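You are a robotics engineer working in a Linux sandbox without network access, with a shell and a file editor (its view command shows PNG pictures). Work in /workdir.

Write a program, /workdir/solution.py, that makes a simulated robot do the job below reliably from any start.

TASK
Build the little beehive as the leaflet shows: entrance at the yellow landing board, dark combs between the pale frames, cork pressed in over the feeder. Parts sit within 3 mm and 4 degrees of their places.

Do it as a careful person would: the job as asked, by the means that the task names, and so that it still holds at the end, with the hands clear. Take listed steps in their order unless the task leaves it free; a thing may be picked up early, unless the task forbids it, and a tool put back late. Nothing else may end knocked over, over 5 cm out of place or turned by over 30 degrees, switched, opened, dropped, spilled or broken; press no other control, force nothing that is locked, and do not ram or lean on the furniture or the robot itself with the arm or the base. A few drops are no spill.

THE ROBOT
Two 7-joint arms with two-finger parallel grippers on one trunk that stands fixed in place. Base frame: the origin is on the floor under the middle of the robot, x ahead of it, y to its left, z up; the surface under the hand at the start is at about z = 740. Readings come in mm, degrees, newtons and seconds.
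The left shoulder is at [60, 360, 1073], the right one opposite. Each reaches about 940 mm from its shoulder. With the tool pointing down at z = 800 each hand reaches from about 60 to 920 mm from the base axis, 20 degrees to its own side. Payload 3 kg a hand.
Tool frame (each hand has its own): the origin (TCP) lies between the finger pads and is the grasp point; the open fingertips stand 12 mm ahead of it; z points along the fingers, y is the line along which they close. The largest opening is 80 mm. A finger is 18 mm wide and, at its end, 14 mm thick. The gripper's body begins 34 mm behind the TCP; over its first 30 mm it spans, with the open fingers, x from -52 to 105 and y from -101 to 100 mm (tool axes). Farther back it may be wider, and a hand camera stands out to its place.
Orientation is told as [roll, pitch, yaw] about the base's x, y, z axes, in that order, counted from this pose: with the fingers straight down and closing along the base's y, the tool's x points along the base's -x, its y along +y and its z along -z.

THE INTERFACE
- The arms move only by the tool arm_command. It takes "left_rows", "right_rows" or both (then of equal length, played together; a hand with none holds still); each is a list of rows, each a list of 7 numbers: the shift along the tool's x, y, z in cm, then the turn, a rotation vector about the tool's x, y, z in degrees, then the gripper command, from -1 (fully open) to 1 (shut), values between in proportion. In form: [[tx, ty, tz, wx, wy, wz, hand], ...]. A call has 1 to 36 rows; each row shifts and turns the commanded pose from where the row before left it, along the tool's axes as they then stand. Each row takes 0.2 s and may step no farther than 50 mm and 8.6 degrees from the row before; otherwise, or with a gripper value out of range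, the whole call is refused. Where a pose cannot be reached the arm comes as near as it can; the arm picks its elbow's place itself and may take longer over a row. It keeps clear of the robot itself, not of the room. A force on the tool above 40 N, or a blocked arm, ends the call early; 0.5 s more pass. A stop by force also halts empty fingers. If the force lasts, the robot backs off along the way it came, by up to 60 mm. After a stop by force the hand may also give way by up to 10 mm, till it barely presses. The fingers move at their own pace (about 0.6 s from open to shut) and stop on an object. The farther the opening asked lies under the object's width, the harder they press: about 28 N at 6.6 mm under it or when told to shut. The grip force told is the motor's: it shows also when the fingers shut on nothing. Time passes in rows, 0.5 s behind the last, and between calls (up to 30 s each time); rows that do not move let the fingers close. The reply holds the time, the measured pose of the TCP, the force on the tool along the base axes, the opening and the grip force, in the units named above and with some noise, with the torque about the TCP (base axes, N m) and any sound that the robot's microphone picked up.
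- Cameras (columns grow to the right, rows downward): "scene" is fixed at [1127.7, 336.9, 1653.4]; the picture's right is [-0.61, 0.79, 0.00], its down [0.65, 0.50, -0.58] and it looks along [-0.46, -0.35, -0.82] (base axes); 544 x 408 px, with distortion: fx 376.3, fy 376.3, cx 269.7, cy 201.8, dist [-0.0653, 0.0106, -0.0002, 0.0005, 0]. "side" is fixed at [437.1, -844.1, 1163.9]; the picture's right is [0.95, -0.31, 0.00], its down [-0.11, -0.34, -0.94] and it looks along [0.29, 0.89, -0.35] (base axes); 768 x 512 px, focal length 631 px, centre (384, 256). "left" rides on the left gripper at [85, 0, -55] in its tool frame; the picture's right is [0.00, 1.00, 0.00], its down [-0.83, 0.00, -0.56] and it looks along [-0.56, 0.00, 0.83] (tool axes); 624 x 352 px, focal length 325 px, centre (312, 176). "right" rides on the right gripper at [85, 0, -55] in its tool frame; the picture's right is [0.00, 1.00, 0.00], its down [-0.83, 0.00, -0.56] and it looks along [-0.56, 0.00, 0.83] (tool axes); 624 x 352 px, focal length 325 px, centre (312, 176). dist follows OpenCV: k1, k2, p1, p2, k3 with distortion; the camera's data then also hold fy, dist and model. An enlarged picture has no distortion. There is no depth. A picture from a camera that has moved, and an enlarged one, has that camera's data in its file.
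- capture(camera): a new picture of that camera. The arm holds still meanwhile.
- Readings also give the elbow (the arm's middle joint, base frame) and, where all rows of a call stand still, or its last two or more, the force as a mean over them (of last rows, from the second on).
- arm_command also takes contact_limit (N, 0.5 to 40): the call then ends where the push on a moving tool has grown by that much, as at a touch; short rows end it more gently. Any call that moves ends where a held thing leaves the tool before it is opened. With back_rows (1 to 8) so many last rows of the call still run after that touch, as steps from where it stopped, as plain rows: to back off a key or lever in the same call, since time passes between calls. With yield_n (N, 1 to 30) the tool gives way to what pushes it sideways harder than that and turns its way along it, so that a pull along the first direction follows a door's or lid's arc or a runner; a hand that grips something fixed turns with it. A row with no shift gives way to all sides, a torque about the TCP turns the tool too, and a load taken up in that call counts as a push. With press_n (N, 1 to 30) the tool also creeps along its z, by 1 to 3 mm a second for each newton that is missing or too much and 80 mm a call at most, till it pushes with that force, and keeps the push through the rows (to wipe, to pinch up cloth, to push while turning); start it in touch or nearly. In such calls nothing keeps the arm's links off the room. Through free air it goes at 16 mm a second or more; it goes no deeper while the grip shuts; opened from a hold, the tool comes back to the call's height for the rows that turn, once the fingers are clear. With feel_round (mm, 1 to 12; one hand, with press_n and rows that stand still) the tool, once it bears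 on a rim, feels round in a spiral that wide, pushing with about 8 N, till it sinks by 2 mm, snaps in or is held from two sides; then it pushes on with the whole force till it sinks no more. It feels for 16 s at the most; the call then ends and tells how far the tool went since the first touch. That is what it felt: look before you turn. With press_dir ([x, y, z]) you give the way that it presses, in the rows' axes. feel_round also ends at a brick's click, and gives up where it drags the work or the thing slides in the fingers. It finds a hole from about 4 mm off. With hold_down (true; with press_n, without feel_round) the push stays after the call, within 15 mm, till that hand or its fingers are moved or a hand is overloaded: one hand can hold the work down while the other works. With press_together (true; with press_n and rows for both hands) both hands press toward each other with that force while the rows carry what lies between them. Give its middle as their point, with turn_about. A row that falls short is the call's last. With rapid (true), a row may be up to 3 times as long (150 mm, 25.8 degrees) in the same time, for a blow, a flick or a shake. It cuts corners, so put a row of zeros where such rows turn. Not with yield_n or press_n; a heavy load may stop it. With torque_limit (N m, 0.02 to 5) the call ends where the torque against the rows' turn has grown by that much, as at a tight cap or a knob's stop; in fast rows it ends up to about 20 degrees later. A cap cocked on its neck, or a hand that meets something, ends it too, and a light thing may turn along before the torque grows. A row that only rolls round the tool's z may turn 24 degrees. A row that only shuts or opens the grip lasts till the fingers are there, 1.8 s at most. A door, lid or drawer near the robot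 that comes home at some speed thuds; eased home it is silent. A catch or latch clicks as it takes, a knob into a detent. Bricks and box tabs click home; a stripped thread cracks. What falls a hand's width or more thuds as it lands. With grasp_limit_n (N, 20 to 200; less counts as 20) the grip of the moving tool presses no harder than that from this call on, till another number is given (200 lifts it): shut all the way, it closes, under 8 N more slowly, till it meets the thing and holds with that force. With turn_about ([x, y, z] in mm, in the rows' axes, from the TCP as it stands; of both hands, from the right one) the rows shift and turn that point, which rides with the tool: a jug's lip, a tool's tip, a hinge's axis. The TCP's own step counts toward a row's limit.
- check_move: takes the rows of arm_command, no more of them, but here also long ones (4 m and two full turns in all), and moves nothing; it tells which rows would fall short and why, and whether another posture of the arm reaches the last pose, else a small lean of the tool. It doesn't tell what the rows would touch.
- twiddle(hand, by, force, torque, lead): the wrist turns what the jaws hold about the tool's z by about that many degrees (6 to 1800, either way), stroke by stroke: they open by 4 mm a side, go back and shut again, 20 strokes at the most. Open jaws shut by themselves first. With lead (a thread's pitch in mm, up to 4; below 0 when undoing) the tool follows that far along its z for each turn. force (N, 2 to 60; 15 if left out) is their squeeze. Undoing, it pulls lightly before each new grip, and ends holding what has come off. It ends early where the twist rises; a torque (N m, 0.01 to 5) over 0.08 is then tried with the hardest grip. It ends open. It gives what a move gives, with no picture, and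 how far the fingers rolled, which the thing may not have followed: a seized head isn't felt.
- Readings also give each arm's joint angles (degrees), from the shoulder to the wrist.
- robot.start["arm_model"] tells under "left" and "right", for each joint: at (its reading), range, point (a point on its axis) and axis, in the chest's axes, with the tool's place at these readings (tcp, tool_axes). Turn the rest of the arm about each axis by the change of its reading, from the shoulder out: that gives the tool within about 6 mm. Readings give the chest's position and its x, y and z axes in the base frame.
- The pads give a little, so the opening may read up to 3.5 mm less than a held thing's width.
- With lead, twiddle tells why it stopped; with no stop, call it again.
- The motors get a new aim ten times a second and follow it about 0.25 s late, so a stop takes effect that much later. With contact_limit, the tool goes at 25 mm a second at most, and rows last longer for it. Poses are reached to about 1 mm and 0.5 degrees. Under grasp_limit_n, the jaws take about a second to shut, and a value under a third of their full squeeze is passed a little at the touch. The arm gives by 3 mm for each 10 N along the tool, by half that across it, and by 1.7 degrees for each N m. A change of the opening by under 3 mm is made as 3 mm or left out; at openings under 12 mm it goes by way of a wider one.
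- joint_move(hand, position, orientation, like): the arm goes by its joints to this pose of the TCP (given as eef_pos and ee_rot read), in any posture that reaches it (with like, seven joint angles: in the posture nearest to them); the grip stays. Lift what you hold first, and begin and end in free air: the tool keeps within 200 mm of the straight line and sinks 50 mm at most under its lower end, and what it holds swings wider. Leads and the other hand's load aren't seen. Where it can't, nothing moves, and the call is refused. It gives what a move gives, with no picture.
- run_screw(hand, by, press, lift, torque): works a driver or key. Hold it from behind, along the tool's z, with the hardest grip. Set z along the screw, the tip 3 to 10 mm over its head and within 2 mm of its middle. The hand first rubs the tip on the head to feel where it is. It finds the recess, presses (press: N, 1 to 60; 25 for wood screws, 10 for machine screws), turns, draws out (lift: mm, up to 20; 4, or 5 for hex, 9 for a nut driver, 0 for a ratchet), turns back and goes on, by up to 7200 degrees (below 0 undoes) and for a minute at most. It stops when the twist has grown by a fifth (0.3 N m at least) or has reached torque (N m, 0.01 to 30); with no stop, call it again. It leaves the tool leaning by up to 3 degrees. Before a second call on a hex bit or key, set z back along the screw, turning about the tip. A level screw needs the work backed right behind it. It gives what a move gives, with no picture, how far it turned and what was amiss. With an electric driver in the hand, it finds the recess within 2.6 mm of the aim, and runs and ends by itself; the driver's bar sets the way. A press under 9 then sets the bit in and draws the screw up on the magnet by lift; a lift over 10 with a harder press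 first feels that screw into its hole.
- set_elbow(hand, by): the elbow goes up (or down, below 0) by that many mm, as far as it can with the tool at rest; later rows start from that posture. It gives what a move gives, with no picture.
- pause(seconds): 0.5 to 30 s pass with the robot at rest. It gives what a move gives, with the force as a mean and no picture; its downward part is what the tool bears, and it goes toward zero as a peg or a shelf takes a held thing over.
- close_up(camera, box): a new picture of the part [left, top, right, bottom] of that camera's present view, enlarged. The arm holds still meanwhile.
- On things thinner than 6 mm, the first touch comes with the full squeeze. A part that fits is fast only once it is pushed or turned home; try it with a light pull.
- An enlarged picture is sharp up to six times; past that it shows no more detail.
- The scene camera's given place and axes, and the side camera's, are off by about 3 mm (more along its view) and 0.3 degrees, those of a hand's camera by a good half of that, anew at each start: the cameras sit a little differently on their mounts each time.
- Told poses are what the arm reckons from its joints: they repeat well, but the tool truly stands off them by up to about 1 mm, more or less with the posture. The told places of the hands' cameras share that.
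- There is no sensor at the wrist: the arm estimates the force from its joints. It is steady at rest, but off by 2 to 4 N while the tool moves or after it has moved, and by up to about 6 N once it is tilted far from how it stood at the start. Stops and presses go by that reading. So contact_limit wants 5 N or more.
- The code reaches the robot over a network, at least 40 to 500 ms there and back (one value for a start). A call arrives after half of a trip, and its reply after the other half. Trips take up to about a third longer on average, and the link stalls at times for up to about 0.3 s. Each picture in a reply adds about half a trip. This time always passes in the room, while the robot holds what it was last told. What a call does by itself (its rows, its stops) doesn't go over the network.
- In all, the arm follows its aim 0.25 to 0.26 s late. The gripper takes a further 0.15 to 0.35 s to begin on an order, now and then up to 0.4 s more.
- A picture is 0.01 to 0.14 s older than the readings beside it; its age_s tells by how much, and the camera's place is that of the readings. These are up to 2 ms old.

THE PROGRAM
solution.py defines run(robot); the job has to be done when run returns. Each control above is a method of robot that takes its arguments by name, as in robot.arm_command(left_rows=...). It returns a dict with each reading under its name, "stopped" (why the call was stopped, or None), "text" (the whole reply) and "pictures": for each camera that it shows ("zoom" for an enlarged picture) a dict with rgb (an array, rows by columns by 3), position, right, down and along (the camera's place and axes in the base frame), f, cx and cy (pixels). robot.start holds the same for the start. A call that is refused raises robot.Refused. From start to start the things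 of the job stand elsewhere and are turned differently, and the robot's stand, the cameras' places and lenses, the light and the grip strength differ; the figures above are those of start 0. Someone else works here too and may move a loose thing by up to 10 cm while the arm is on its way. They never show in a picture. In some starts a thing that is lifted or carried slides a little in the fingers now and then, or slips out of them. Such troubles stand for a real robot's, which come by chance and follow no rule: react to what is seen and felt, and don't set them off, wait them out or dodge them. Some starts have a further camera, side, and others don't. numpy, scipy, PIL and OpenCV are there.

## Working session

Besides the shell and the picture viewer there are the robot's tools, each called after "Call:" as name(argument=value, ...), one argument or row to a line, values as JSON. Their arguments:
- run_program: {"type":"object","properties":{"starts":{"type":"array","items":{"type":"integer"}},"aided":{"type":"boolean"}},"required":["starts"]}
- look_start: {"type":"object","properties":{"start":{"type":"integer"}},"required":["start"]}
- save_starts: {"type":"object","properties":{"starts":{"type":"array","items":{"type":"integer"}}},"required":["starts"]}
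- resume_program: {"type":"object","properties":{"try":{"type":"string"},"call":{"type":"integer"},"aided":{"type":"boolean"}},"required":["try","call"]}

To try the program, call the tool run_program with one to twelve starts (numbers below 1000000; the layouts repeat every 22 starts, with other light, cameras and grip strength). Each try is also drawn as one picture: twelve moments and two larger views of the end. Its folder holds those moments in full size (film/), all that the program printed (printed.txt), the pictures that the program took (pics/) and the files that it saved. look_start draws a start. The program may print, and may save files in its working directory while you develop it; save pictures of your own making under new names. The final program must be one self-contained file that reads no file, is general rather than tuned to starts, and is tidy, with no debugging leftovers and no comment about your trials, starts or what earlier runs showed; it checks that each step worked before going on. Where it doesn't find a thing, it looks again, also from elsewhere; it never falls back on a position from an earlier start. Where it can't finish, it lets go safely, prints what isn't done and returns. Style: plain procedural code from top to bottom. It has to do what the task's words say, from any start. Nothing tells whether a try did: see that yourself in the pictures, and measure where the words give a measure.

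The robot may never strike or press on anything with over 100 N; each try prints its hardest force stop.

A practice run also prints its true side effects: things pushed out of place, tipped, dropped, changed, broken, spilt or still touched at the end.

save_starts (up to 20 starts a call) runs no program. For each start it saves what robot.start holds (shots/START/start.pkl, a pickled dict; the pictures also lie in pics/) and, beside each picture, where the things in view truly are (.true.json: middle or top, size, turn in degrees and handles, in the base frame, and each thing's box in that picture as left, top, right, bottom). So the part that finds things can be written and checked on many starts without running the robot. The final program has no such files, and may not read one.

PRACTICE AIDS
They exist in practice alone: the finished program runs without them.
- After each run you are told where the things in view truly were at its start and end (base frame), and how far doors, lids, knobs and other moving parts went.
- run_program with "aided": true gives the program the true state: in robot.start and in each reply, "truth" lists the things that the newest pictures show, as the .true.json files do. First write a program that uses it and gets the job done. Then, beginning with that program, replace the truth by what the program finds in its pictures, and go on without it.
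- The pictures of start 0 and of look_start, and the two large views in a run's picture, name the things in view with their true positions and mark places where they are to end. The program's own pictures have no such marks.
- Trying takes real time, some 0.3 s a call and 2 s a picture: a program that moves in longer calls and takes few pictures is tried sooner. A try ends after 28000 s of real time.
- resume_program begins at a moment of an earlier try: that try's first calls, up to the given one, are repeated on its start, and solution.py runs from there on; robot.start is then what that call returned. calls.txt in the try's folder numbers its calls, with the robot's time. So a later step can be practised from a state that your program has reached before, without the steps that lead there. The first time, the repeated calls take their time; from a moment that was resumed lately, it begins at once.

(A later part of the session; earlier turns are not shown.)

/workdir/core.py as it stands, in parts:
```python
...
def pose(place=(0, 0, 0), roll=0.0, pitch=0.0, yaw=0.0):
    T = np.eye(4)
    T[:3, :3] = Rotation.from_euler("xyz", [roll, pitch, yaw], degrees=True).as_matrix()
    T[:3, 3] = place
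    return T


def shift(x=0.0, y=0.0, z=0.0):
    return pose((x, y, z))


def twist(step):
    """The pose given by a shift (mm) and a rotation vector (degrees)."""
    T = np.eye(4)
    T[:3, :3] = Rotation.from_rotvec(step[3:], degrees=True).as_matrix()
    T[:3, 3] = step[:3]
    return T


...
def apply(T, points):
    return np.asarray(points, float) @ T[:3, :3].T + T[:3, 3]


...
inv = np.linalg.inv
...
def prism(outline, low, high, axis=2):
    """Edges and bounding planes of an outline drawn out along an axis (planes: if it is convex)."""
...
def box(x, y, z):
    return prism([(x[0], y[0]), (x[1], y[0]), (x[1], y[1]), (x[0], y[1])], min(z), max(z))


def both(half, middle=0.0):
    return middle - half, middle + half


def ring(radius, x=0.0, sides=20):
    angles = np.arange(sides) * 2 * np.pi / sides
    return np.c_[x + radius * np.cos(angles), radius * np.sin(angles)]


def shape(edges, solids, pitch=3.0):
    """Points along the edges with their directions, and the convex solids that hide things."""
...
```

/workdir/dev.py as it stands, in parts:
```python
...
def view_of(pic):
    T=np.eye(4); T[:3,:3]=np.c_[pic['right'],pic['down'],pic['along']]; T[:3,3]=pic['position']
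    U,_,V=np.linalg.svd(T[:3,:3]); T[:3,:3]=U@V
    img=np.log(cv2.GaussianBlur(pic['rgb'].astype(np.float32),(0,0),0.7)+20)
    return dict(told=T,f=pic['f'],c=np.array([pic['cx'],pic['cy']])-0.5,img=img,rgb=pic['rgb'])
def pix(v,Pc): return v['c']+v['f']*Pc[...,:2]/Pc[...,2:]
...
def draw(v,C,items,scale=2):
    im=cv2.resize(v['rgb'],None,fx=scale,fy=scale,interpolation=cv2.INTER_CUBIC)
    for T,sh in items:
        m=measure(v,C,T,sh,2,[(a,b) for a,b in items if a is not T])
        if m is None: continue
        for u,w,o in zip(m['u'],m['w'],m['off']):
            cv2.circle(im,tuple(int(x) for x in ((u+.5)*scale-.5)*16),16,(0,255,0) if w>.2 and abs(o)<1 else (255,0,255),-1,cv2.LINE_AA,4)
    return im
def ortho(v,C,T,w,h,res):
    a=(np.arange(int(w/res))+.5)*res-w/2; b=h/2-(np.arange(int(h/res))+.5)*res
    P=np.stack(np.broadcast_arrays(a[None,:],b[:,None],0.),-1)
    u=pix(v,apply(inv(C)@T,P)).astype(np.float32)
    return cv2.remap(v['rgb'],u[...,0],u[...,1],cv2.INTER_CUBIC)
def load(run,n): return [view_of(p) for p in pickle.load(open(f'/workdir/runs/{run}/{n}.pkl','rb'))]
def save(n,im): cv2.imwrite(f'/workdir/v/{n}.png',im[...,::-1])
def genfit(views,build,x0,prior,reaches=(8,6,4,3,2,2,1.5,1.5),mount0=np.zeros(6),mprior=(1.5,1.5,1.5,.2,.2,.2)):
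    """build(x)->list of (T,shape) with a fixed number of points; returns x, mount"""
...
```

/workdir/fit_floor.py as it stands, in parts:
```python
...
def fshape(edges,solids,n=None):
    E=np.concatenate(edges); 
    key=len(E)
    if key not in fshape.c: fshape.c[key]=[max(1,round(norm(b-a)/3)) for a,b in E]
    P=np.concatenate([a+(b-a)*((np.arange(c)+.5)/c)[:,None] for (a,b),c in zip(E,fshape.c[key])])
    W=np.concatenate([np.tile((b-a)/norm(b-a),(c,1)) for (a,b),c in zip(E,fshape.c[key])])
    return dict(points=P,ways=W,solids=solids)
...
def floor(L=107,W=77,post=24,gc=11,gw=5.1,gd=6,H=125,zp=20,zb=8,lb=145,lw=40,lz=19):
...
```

View /workdir/v/m.png

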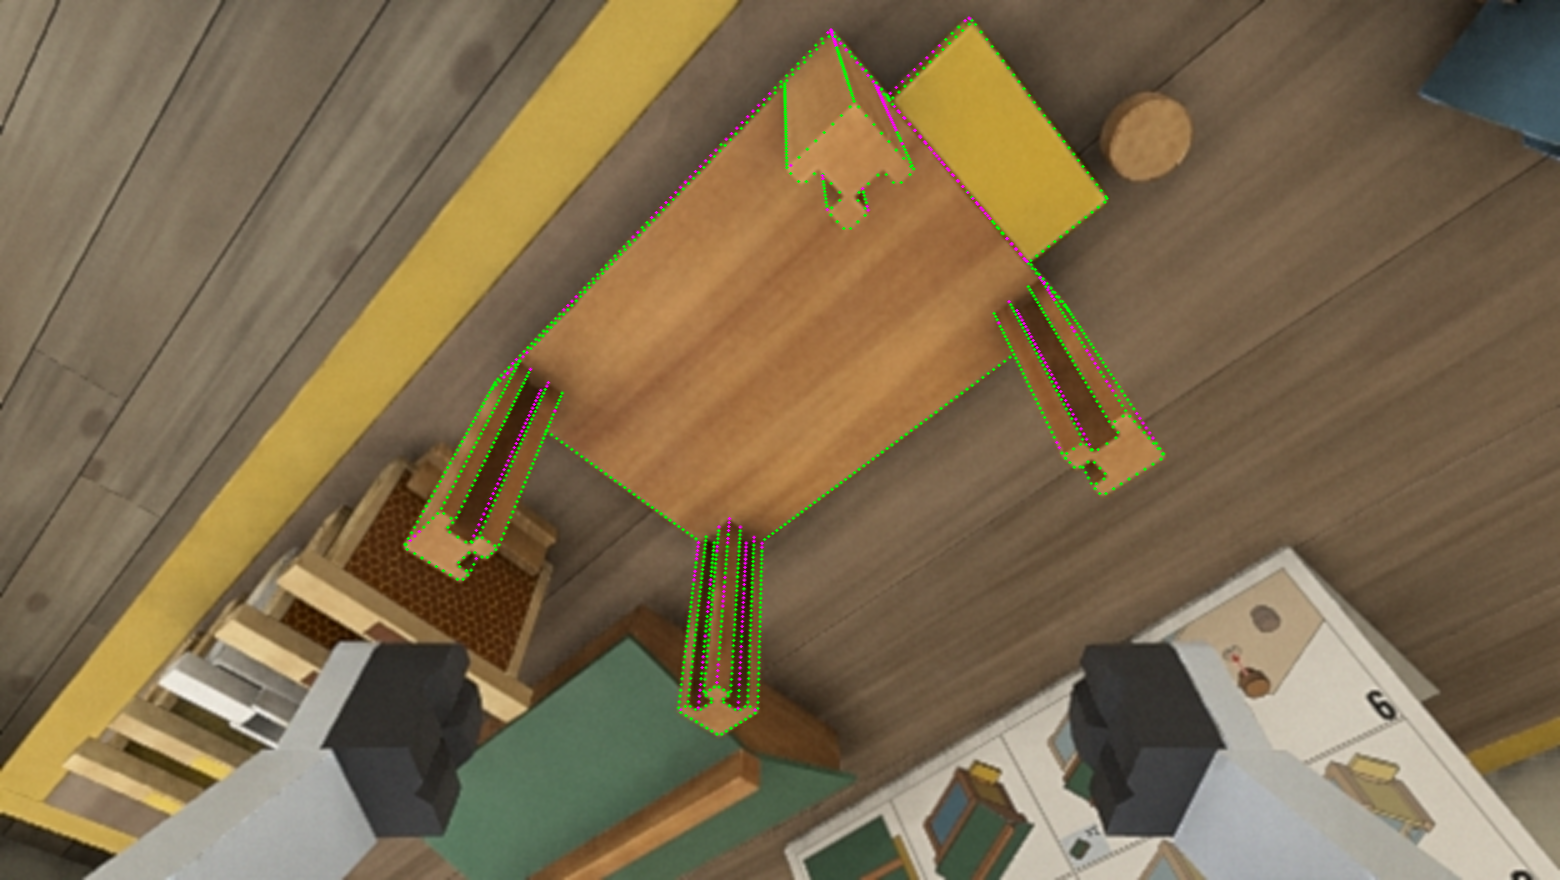

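```bash
cd /workdir; cat > fit_rest.py <<'E'
from fit_floor import *
np.set_printoptions(suppress=True,linewidth=150)
ML=np.array([0.8,2.2,-5.6,0.1,-0.06,0.])
def S(*ps): return fshape([p[0] for p in ps],[p[1] for p in ps])
def longw(rl=77.5,rt=-21,rb=-33,tt=-10,pitch=30,nw=8.5,ch=3):
    ps=[box(both(88.5),both(4.5),(-105,0)),box(both(rl),(4.5,11.5),(rb,rt))]
    for k in range(6):
        a=max(-rl,(k-3)*pitch+nw); b=min(rl,(k-2)*pitch-nw)
        ps.append(prism([(a,rt),(b,rt),(b,tt-ch),(b-ch,tt),(a+ch,tt),(a,tt-ch)],4.5,11.5,1))
    return S(*ps)
short=S(box(both(58.5),both(4.5),(-105,0)))
V=sum([load('005_start0',n) for n in('l0','l1','l2')],[])+load('007_start0','w0')
def b(x):
    lw=longw(*x[12:])
    return [(pose((x[0],x[1],855),yaw=x[2]),short),(pose((x[3],x[4],855),yaw=x[5]),short),(pose((x[6],x[7],855),yaw=x[8]),lw),(pose((x[9],x[10],855),yaw=x[11]),lw)]
x,m=genfit(V,b,[638,285,-65,685,307,-65,732,328.5,115,780,350.5,115,77.5,-21,-33,-10,30,8.5,3],[3]*12+[3]*7,mount0=ML); print(x.round(2),m.round(2))
v=V[15]; C=v['told']@twist(m); T=b(x)[2][0]@shift(0,11.5,-25)@pose(roll=90)
im=ortho(v,C,T,190,60,.15)
im2=draw(V[16],V[16]['told']@twist(m),b(x),2)
def grid(im,res,step=10):
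    h,w=im.shape[:2]; im=im.copy()
    for k in range(-30,31):
        X=int(w/2+k*step/res); Y=int(h/2+k*step/res)
        cv2.line(im,(X,0),(X,12),(255,0,0)); cv2.line(im,(0,Y),(12,Y),(255,0,0))
    return im
save('m',np.vstack([grid(im,.15)[:,:1248],im2]))
# right camera
V=sum([load('005_start0',n) for n in('r0','r1','r2')],[])
sh=floor(lw=45,zp=19,zb=9.5)
x,MR=genfit(V,lambda x:[(pose((x[0],x[1],740),yaw=x[2]),sh)],[844,-9,-96],[9,9,3]); print(x.round(2),MR.round(2))
def frame(bh=12,L=51,w=7,lab=20,lw=6,st=6):
    ps=[box(both(60.5),both(8),(-bh,0)),box((L-st,L),both(w),(-89,-bh)),box((-L,st-L),both(w),(-89,-bh)),box(both(lab),both(lw),(0,.1))]
    return fshape([p[0] for p in ps],[p[1] for p in ps]+[box(both(L),both(2),(-89,-bh))[1]])
def feeder(bh=12,L=50,w=12,lab=22,lw=11,hl=19):
    ps=[box((hl,60.5),both(8),(-bh,0)),box((-60.5,-hl),both(8),(-bh,0)),box(both(L),both(w),(-89,-bh)),box(both(lab),(8,lw),(-bh,0)),box(both(lab),(-lw,-8),(-bh,0))]
    return S(*ps)
V=sum([load('005_start0',n) for n in('r3','r4','r5')],[])
def b(x):
    f=frame(*x[16:22]); g=feeder(*x[22:])
    return [(pose((x[3*i],x[3*i+1],x[15]),yaw=x[3*i+2]),g if i==2 else f) for i in range(5)]
x,m=genfit(V,b,[616,-391,-5,620,-341,-5,624,-291,-5,628,-241,-5,632,-191,-5,839,12,51,7,20,6,6,12,50,12,22,11,19],[3]*15+[.3]+[3]*12,mount0=MR); print(x.round(2),m.round(2))
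save('m2',draw(V[5],V[5]['told']@twist(m),b(x),2.2))
def cover(z=10,t=5,hx=60,hr=10,kr=13,kz=34,kb=20,kc=2):
    ps=[box(both(107),both(77),(z-t,z)),prism(ring(kr),kb,kz-kc),prism(ring(kr-kc),kz-kc,kz)]
    return fshape([ps[0][0],ps[1][0][:40],ps[2][0][:20],prism(ring(hr,hx),0,z)[0][:20]],[p[1] for p in ps])
def cork(r=15,z=25,zb=12,c=1.5,r2=10):
    ps=[prism(ring(r),zb,z-c),prism(ring(r-c),z-c,z),prism(ring(r2),0,zb)]
    return fshape([ps[0][0][:40],ps[1][0][:20],ps[2][0][20:40],np.zeros((1,2,3))+[[0,0,5],[0,0,6]]],[p[1] for p in ps])
V=sum([load('005_start0',n) for n in('r6','r7')],[])
b=lambda x:[(pose((x[0],x[1],740),yaw=x[2]),cover(*x[5:13])),(pose((x[3],x[4],740)),cork(*x[13:]))]
x,m=genfit(V,b,[644,11,-82,705,164,10,5,60,10,13,34,20,2,15,25,12,1.5,10],[3]*18,mount0=MR,mprior=[.3]*3+[.05]*3); print(x.round(2),m.round(2))
def roof(ez=30,rz=64,sl=117,sw=87,t=3,rl=124):
    ps=[box(both(rl),both(8),(rz-1,81)),prism([(-sw,0),(sw,0),(sw,ez-t),(0,rz-t),(-sw,ez-t)],-sl,sl,0)]+[prism([(0,rz),(s*95,ez),(s*95,ez-t),(0,rz-t)],-124,124,0) for s in(-1,1)]
    return S(*ps)
V=sum([load('005_start0',n) for n in('r8','r9')],[])+load('005_start0','r4')[:1]+load('005_start0','r5')[:1]
b=lambda x:[(pose((x[0],x[1],740),yaw=x[2]),roof(*x[3:]))]
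x,m=genfit(V,b,[828,-302,-90,30,64,117,87,3,124],[3]*9,reaches=(12,10,8,6,4,3,2,2),mount0=MR,mprior=[.3]*3+[.05]*3); print(x.round(2),m.round(2))
save('m3',draw(V[5],V[5]['told']@twist(m),b(x),2.2))
E
python3 fit_rest.py; python3 -c "
import cv2,numpy as np
cv2.imwrite('v/m2.png',np.vstack([cv2.imread('v/m2.png')[:600],cv2.imread('v/m3.png')[:600]]))"
```

```text
rms 0.2 inl 0.86 9429
[638.52 285.2  -65.29 685.82 306.98 -65.3  733.21 328.69 114.69 780.43 350.42 114.74  81.6  -19.22 -30.82  -9.23  32.05   8.78   3.07] [ 0.87  2.31 -5.17  0.11 -0.08  0.04]
rms 0.18 inl 0.93 6396
[844.95  -9.23 -96.37] [ 0.5   0.49 -0.    0.08  0.02  0.05]
rms 0.179 inl 0.9 8684
[ 616.8  -391.63   -4.73  620.91 -341.8    -4.7   624.92 -291.96   -4.71  629.07 -242.07   -4.7   633.18 -192.22   -4.63  839.09   10.02   49.86
    7.76   20.02    5.95    5.73   10.17   49.45   11.97   23.89   11.57   19.91] [ 0.12  0.6  -0.27  0.12  0.02  0.11]
rms 0.128 inl 0.96 1481
[644.65  10.82 -82.34 704.98 164.    11.77   5.45  62.77   9.49  12.99  31.91  20.78   0.01  15.    23.93  12.33   0.01   8.73] [0.5  0.39 0.21 0.11 0.02 0.04]
rms 0.224 inl 0.89 3957
[ 829.14 -303.39  -90.2    36.91   64.79  116.4    86.17    3.84  123.52] [ 0.21  0.38 -0.55  0.08  0.01  0.11]
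```

View /workdir/v/m.png

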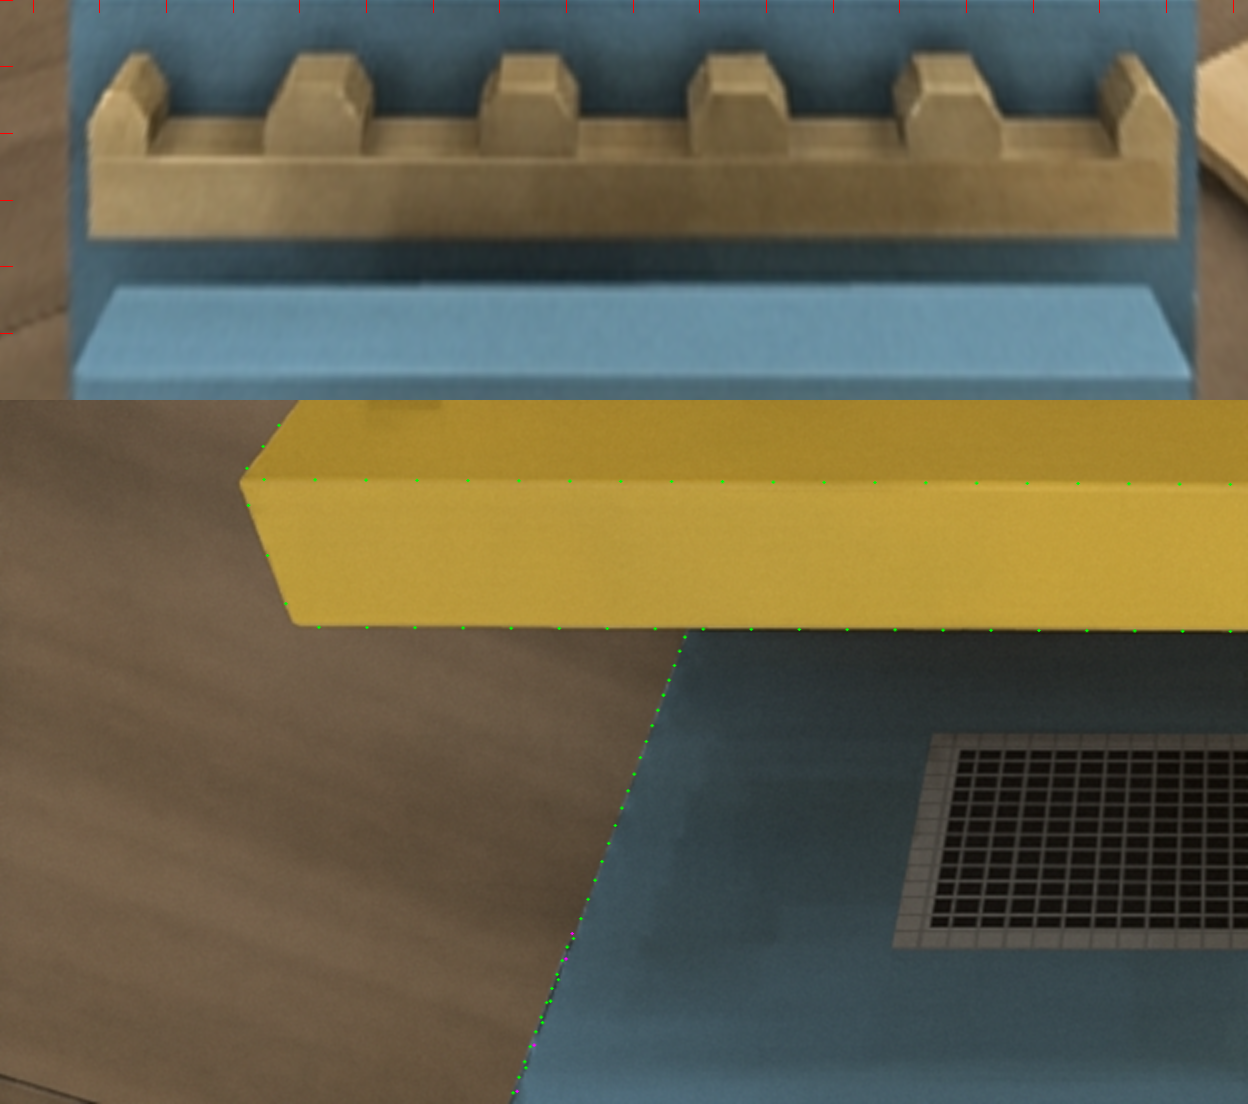

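View /workdir/v/m2.png

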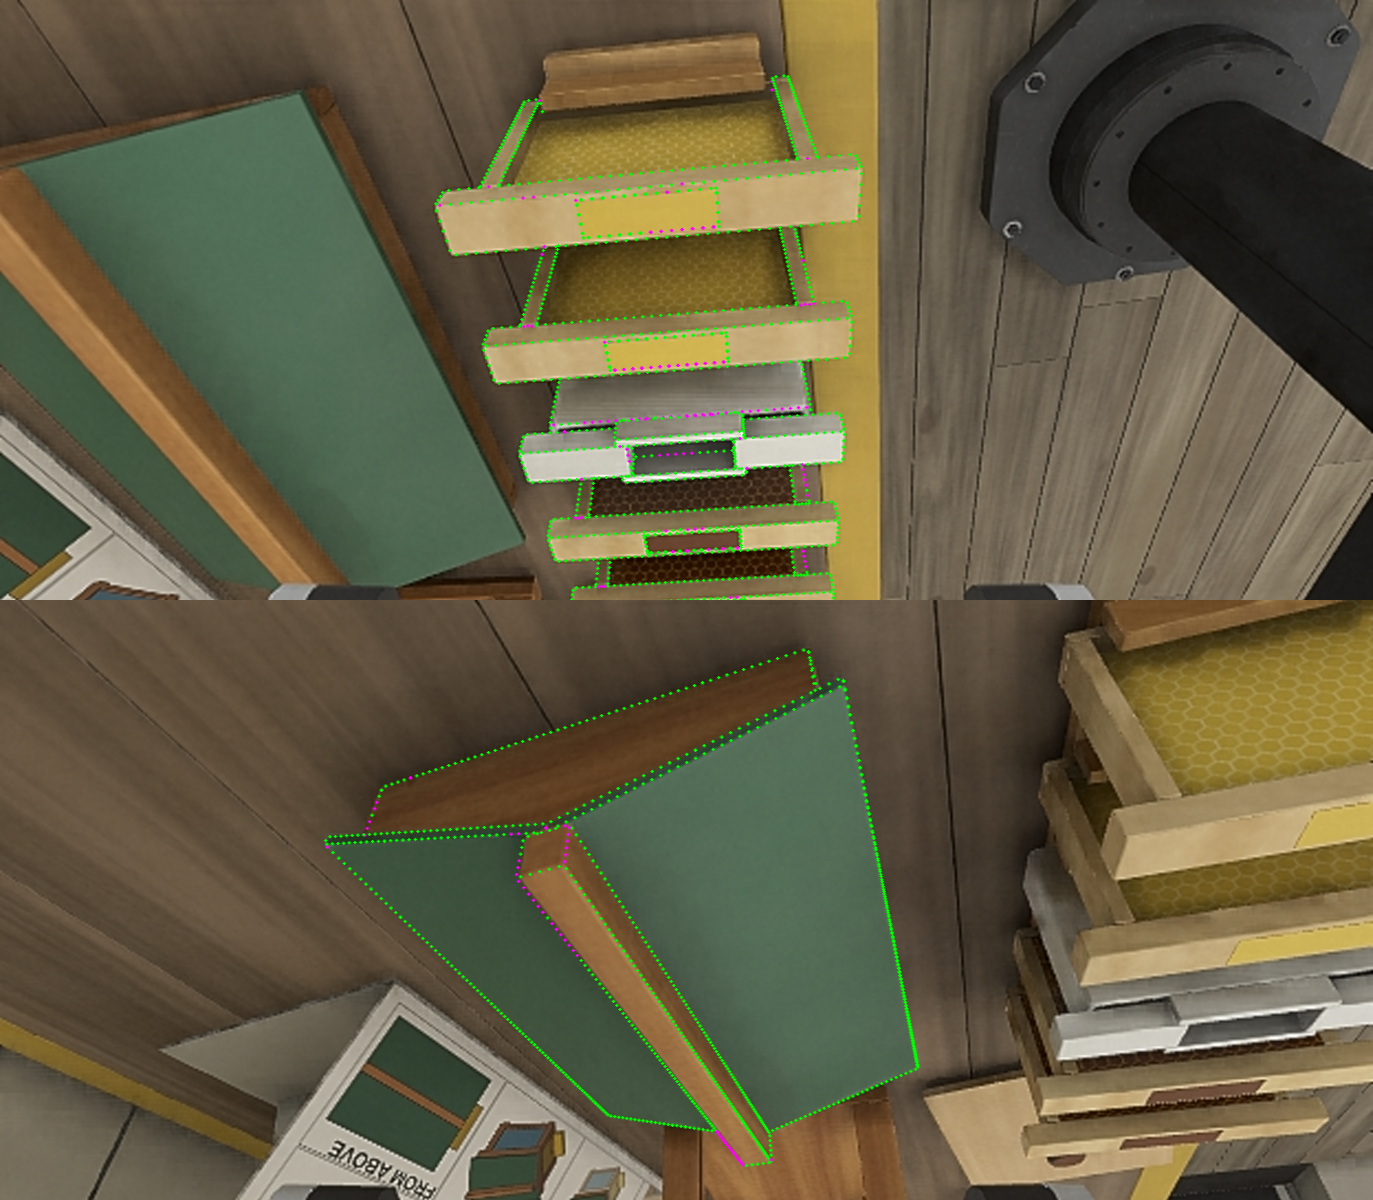

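```bash
cd /workdir
cat > fit_u.py <<'E'
from fit_floor import *
np.set_printoptions(suppress=True,linewidth=150)
ML=np.array([0.8,2.2,-5.4,0.1,-0.06,0.]); MR=np.array([.4,.5,-.1,.1,.02,.07])
def S(*ps): return fshape([p[0] for p in ps],[p[1] for p in ps])
V=load('007_start0','u0')
def cover(a=82,b=60,z=0,hx=64,hr=9.5):
    ps=[box(both(107),both(77),(6,12)),box(both(a),both(b),(z,6))]
    return fshape([p[0] for p in ps]+[prism(ring(hr,hx),z,1)[0][20:40]],[p[1] for p in ps])
b=lambda x:[(pose(x[:3],*x[3:6]),cover(*x[6:]))]
x,m=genfit(V,b,[600,200,1173,0,0,0,82,60,0,64,9.5],[3]*6+[5,5,1,2,1],reaches=(10,8,6,4,3,2,2),mount0=MR,mprior=[.01]*6); print(x.round(2))
a=draw(V[4],V[4]['told']@twist(m),b(x),2)
a2=draw(V[3],V[3]['told']@twist(m),b(x),2)
V=load('007_start0','u1')
def roof(il=108.5,iw=78.2,lz=14,ld=10,lh=10):
    ps=[box(both(116.4),(iw,86.2),(0,33)),box(both(116.4),(-86.2,-iw),(0,33))]+[box((s*il,s*116.4),both(iw),(0,33)) for s in(-1,1)]+[box((s*il,s*(il-ld)),both(iw),(lz,lz+lh)) for s in(-1,1)]
    return S(*ps)
b=lambda x:[(pose(x[:3],*x[3:6]),roof(*x[6:]))]
x,m=genfit(V,b,[620,-202,1175,0,0,-90,108.5,78.2,14,10,10],[3]*6+[3,3,5,5,5],reaches=(10,8,6,4,3,2,2),mount0=ML,mprior=[.01]*6); print(x.round(2))
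c=draw(V[0],V[0]['told']@twist(m),b(x),4)[700:1400,620:1868]
V=load('005_start0','r7'); v=V[0]
k=ortho(V[4],V[4]['told']@twist(MR),pose((705,164,752),roll=90,yaw=-70),50,50,.15)
save('m',np.vstack([a2[200:],c])); save('m2',k)
E
python3 fit_u.py
```

```text
rms 0.213 inl 0.88 1057
[ 598.58  201.13 1172.94   -0.07   -0.1    -0.08   81.29   59.45   -0.02   64.07    9.47]
rms 0.179 inl 0.9 2052
[ 619.88 -199.25 1173.74    0.14    0.35  -89.81  109.49   79.67   17.72    0.27   15.3 ]
```

View /workdir/v/m.png

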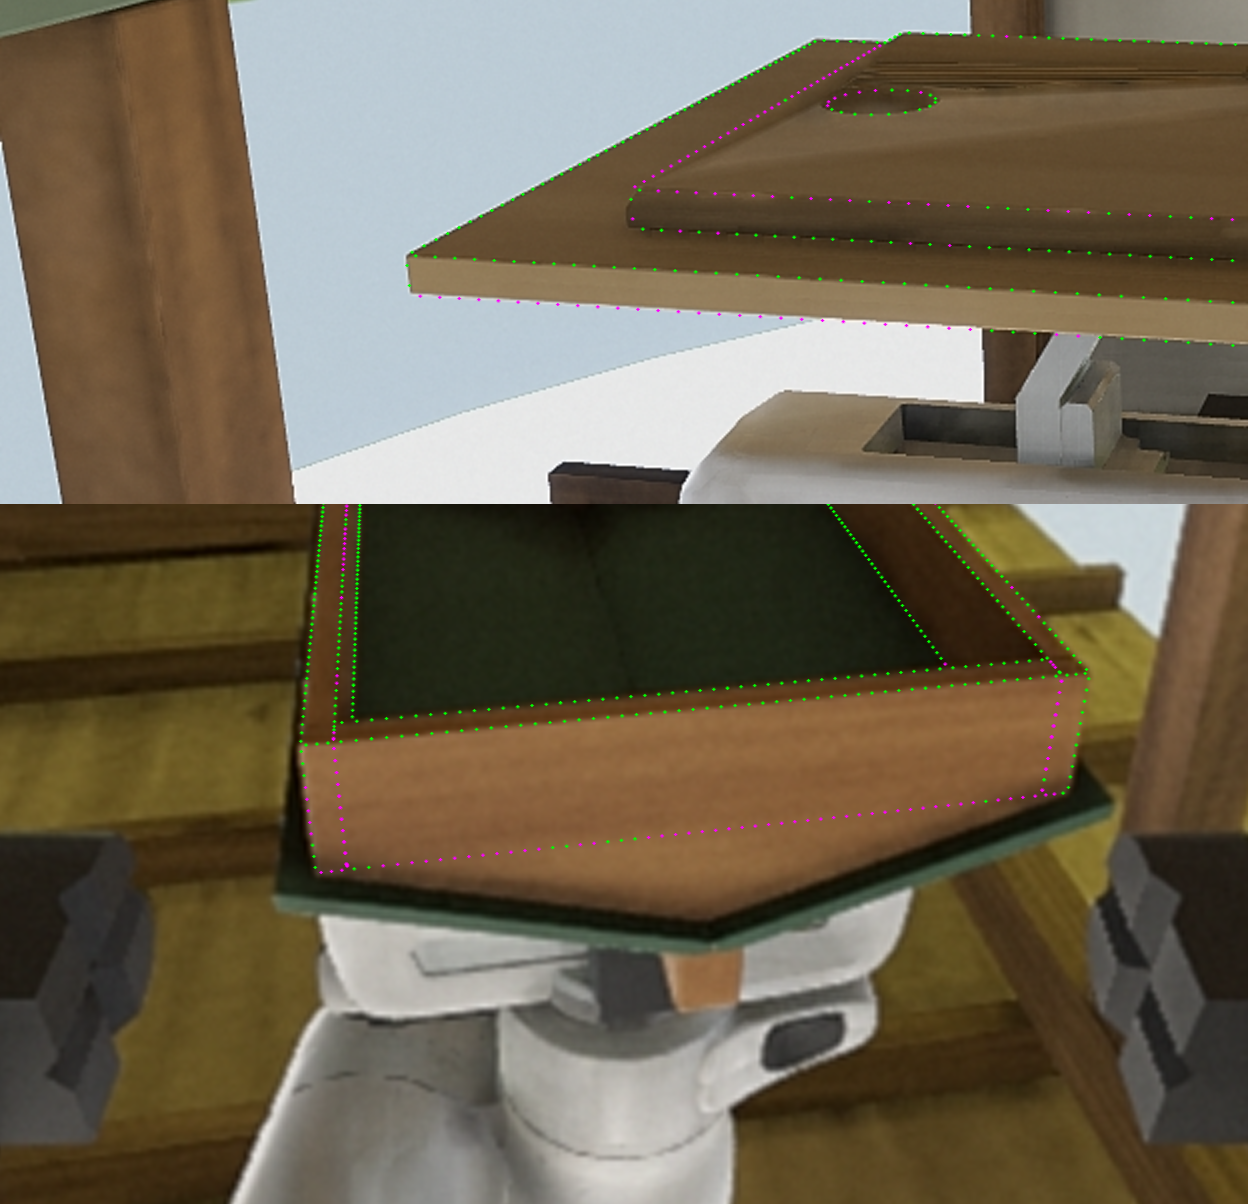

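```bash
cd /workdir
cat > cols.py <<'E'
from dev import *
import json,collections
np.set_printoptions(suppress=True,precision=2,linewidth=150)
pts={'long wall':[('blue',(30,-3.5,52.5))],'vent wall':[('blue',(0,0,52.5))],'entrance wall':[('yellow',(0,0,52.5))],
'hive floor':[('post',(-79,-68,62.5)),('post',(117,-68,62.5)),('plate',(19,0,-43)),('landing',(-110,0,-43))],'inner cover':[('cover',(-50,30,-5)),('knob',(0,0,17))],'cork':[('cork',(0,0,12.5))],
'hive roof':[('green',(0,50,10)),('green',(0,-50,10)),('ridge',(0,0,40.5))],'comb frame':[('dark',(0,0,44.5)),('bar',(40,0,44.5))],'foundation frame':[('label',(0,0,44.5)),('bar',(40,0,44.5))],'frame feeder':[('white',(40,0,44.5))]}
D=collections.defaultdict(list)
for i in range(40):
    s=pickle.load(open(f'shots/{i}/start.pkl','rb'))
    for h in('left','right'):
        v=view_of(s['pictures'][h])
        L=[('table',np.array([590,y,740.])) for y in (480,)]+[('table',np.array([930,y,740.])) for y in(-480,480)]
        for t in json.load(open(f'shots/{i}/pics/000_{h}.true.json'))['things']:
            for n,p in pts.get(t['name'],[]): L.append((n,apply(pose(t['centre'],yaw=t['yaw']),p)))
        for n,P in L:
            u=pix(v,apply(inv(v['told']),P))
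            if 10<u[0]<614 and 10<u[1]<245:
                c=v['img'][int(u[1]+.5),int(u[0]+.5)]; D[n].append([c[0]-c[1],c[2]-c[1],c[1]])
for n,a in D.items():
    a=np.array(a); print(f'{n:8}',len(a),*[np.percentile(a[:,k],[3,15,50,85,97]) for k in range(3)])
E
python3 cols.py
```

```text
table    46 [-0.13  0.11  0.14  0.17  0.19] [-0.23 -0.22 -0.19 -0.16  0.02] [4.76 4.81 4.92 5.02 5.1 ]
blue     48 [-0.34 -0.28 -0.25 -0.23 -0.22] [0.07 0.08 0.1  0.12 0.16] [5.05 5.1  5.18 5.25 5.36]
yellow   31 [0.12 0.14 0.17 0.18 0.2 ] [-0.84 -0.83 -0.8  -0.74 -0.69] [5.13 5.21 5.31 5.37 5.48]
cover    76 [0.1  0.11 0.15 0.17 0.19] [-0.3  -0.28 -0.27 -0.25 -0.23] [5.17 5.23 5.31 5.4  5.45]
knob     76 [0.29 0.31 0.35 0.37 0.4 ] [-0.33 -0.31 -0.28 -0.25 -0.2 ] [4.43 4.46 4.55 4.65 4.68]
cork     37 [0.17 0.2  0.23 0.24 0.28] [-0.41 -0.39 -0.36 -0.35 -0.33] [5.   5.03 5.11 5.18 5.22]
post     27 [0.22 0.26 0.29 0.31 0.33] [-0.48 -0.46 -0.44 -0.42 -0.37] [4.91 4.94 5.05 5.14 5.18]
plate    31 [0.25 0.29 0.32 0.34 0.38] [-0.48 -0.47 -0.45 -0.44 -0.41] [4.73 4.86 4.92 5.02 5.08]
landing  34 [0.15 0.19 0.2  0.22 0.36] [-0.92 -0.91 -0.89 -0.82 -0.49] [4.2  4.97 5.16 5.25 5.32]
label    75 [0.04 0.09 0.13 0.15 0.16] [-0.74 -0.73 -0.7  -0.67 -0.64] [5.25 5.32 5.4  5.5  5.57]
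bar      142 [0.06 0.09 0.12 0.15 0.17] [-0.36 -0.32 -0.29 -0.26 -0.25] [5.23 5.29 5.37 5.48 5.55]
dark     73 [0.33 0.35 0.38 0.41 0.43] [-0.38 -0.36 -0.33 -0.3  -0.28] [4.39 4.47 4.53 4.62 4.67]
white    35 [-0.03 -0.    0.01  0.03  0.05] [-0.07 -0.06 -0.04 -0.02 -0.  ] [5.39 5.46 5.52 5.61 5.62]
green    29 [-0.28 -0.25 -0.24 -0.21 -0.21] [-0.24 -0.23 -0.2  -0.18 -0.18] [4.75 4.83 4.93 5.02 5.1 ]
ridge    6 [0.27 0.28 0.29 0.31 0.32] [-0.46 -0.46 -0.45 -0.44 -0.43] [4.98 4.99 5.04 5.08 5.13]
```

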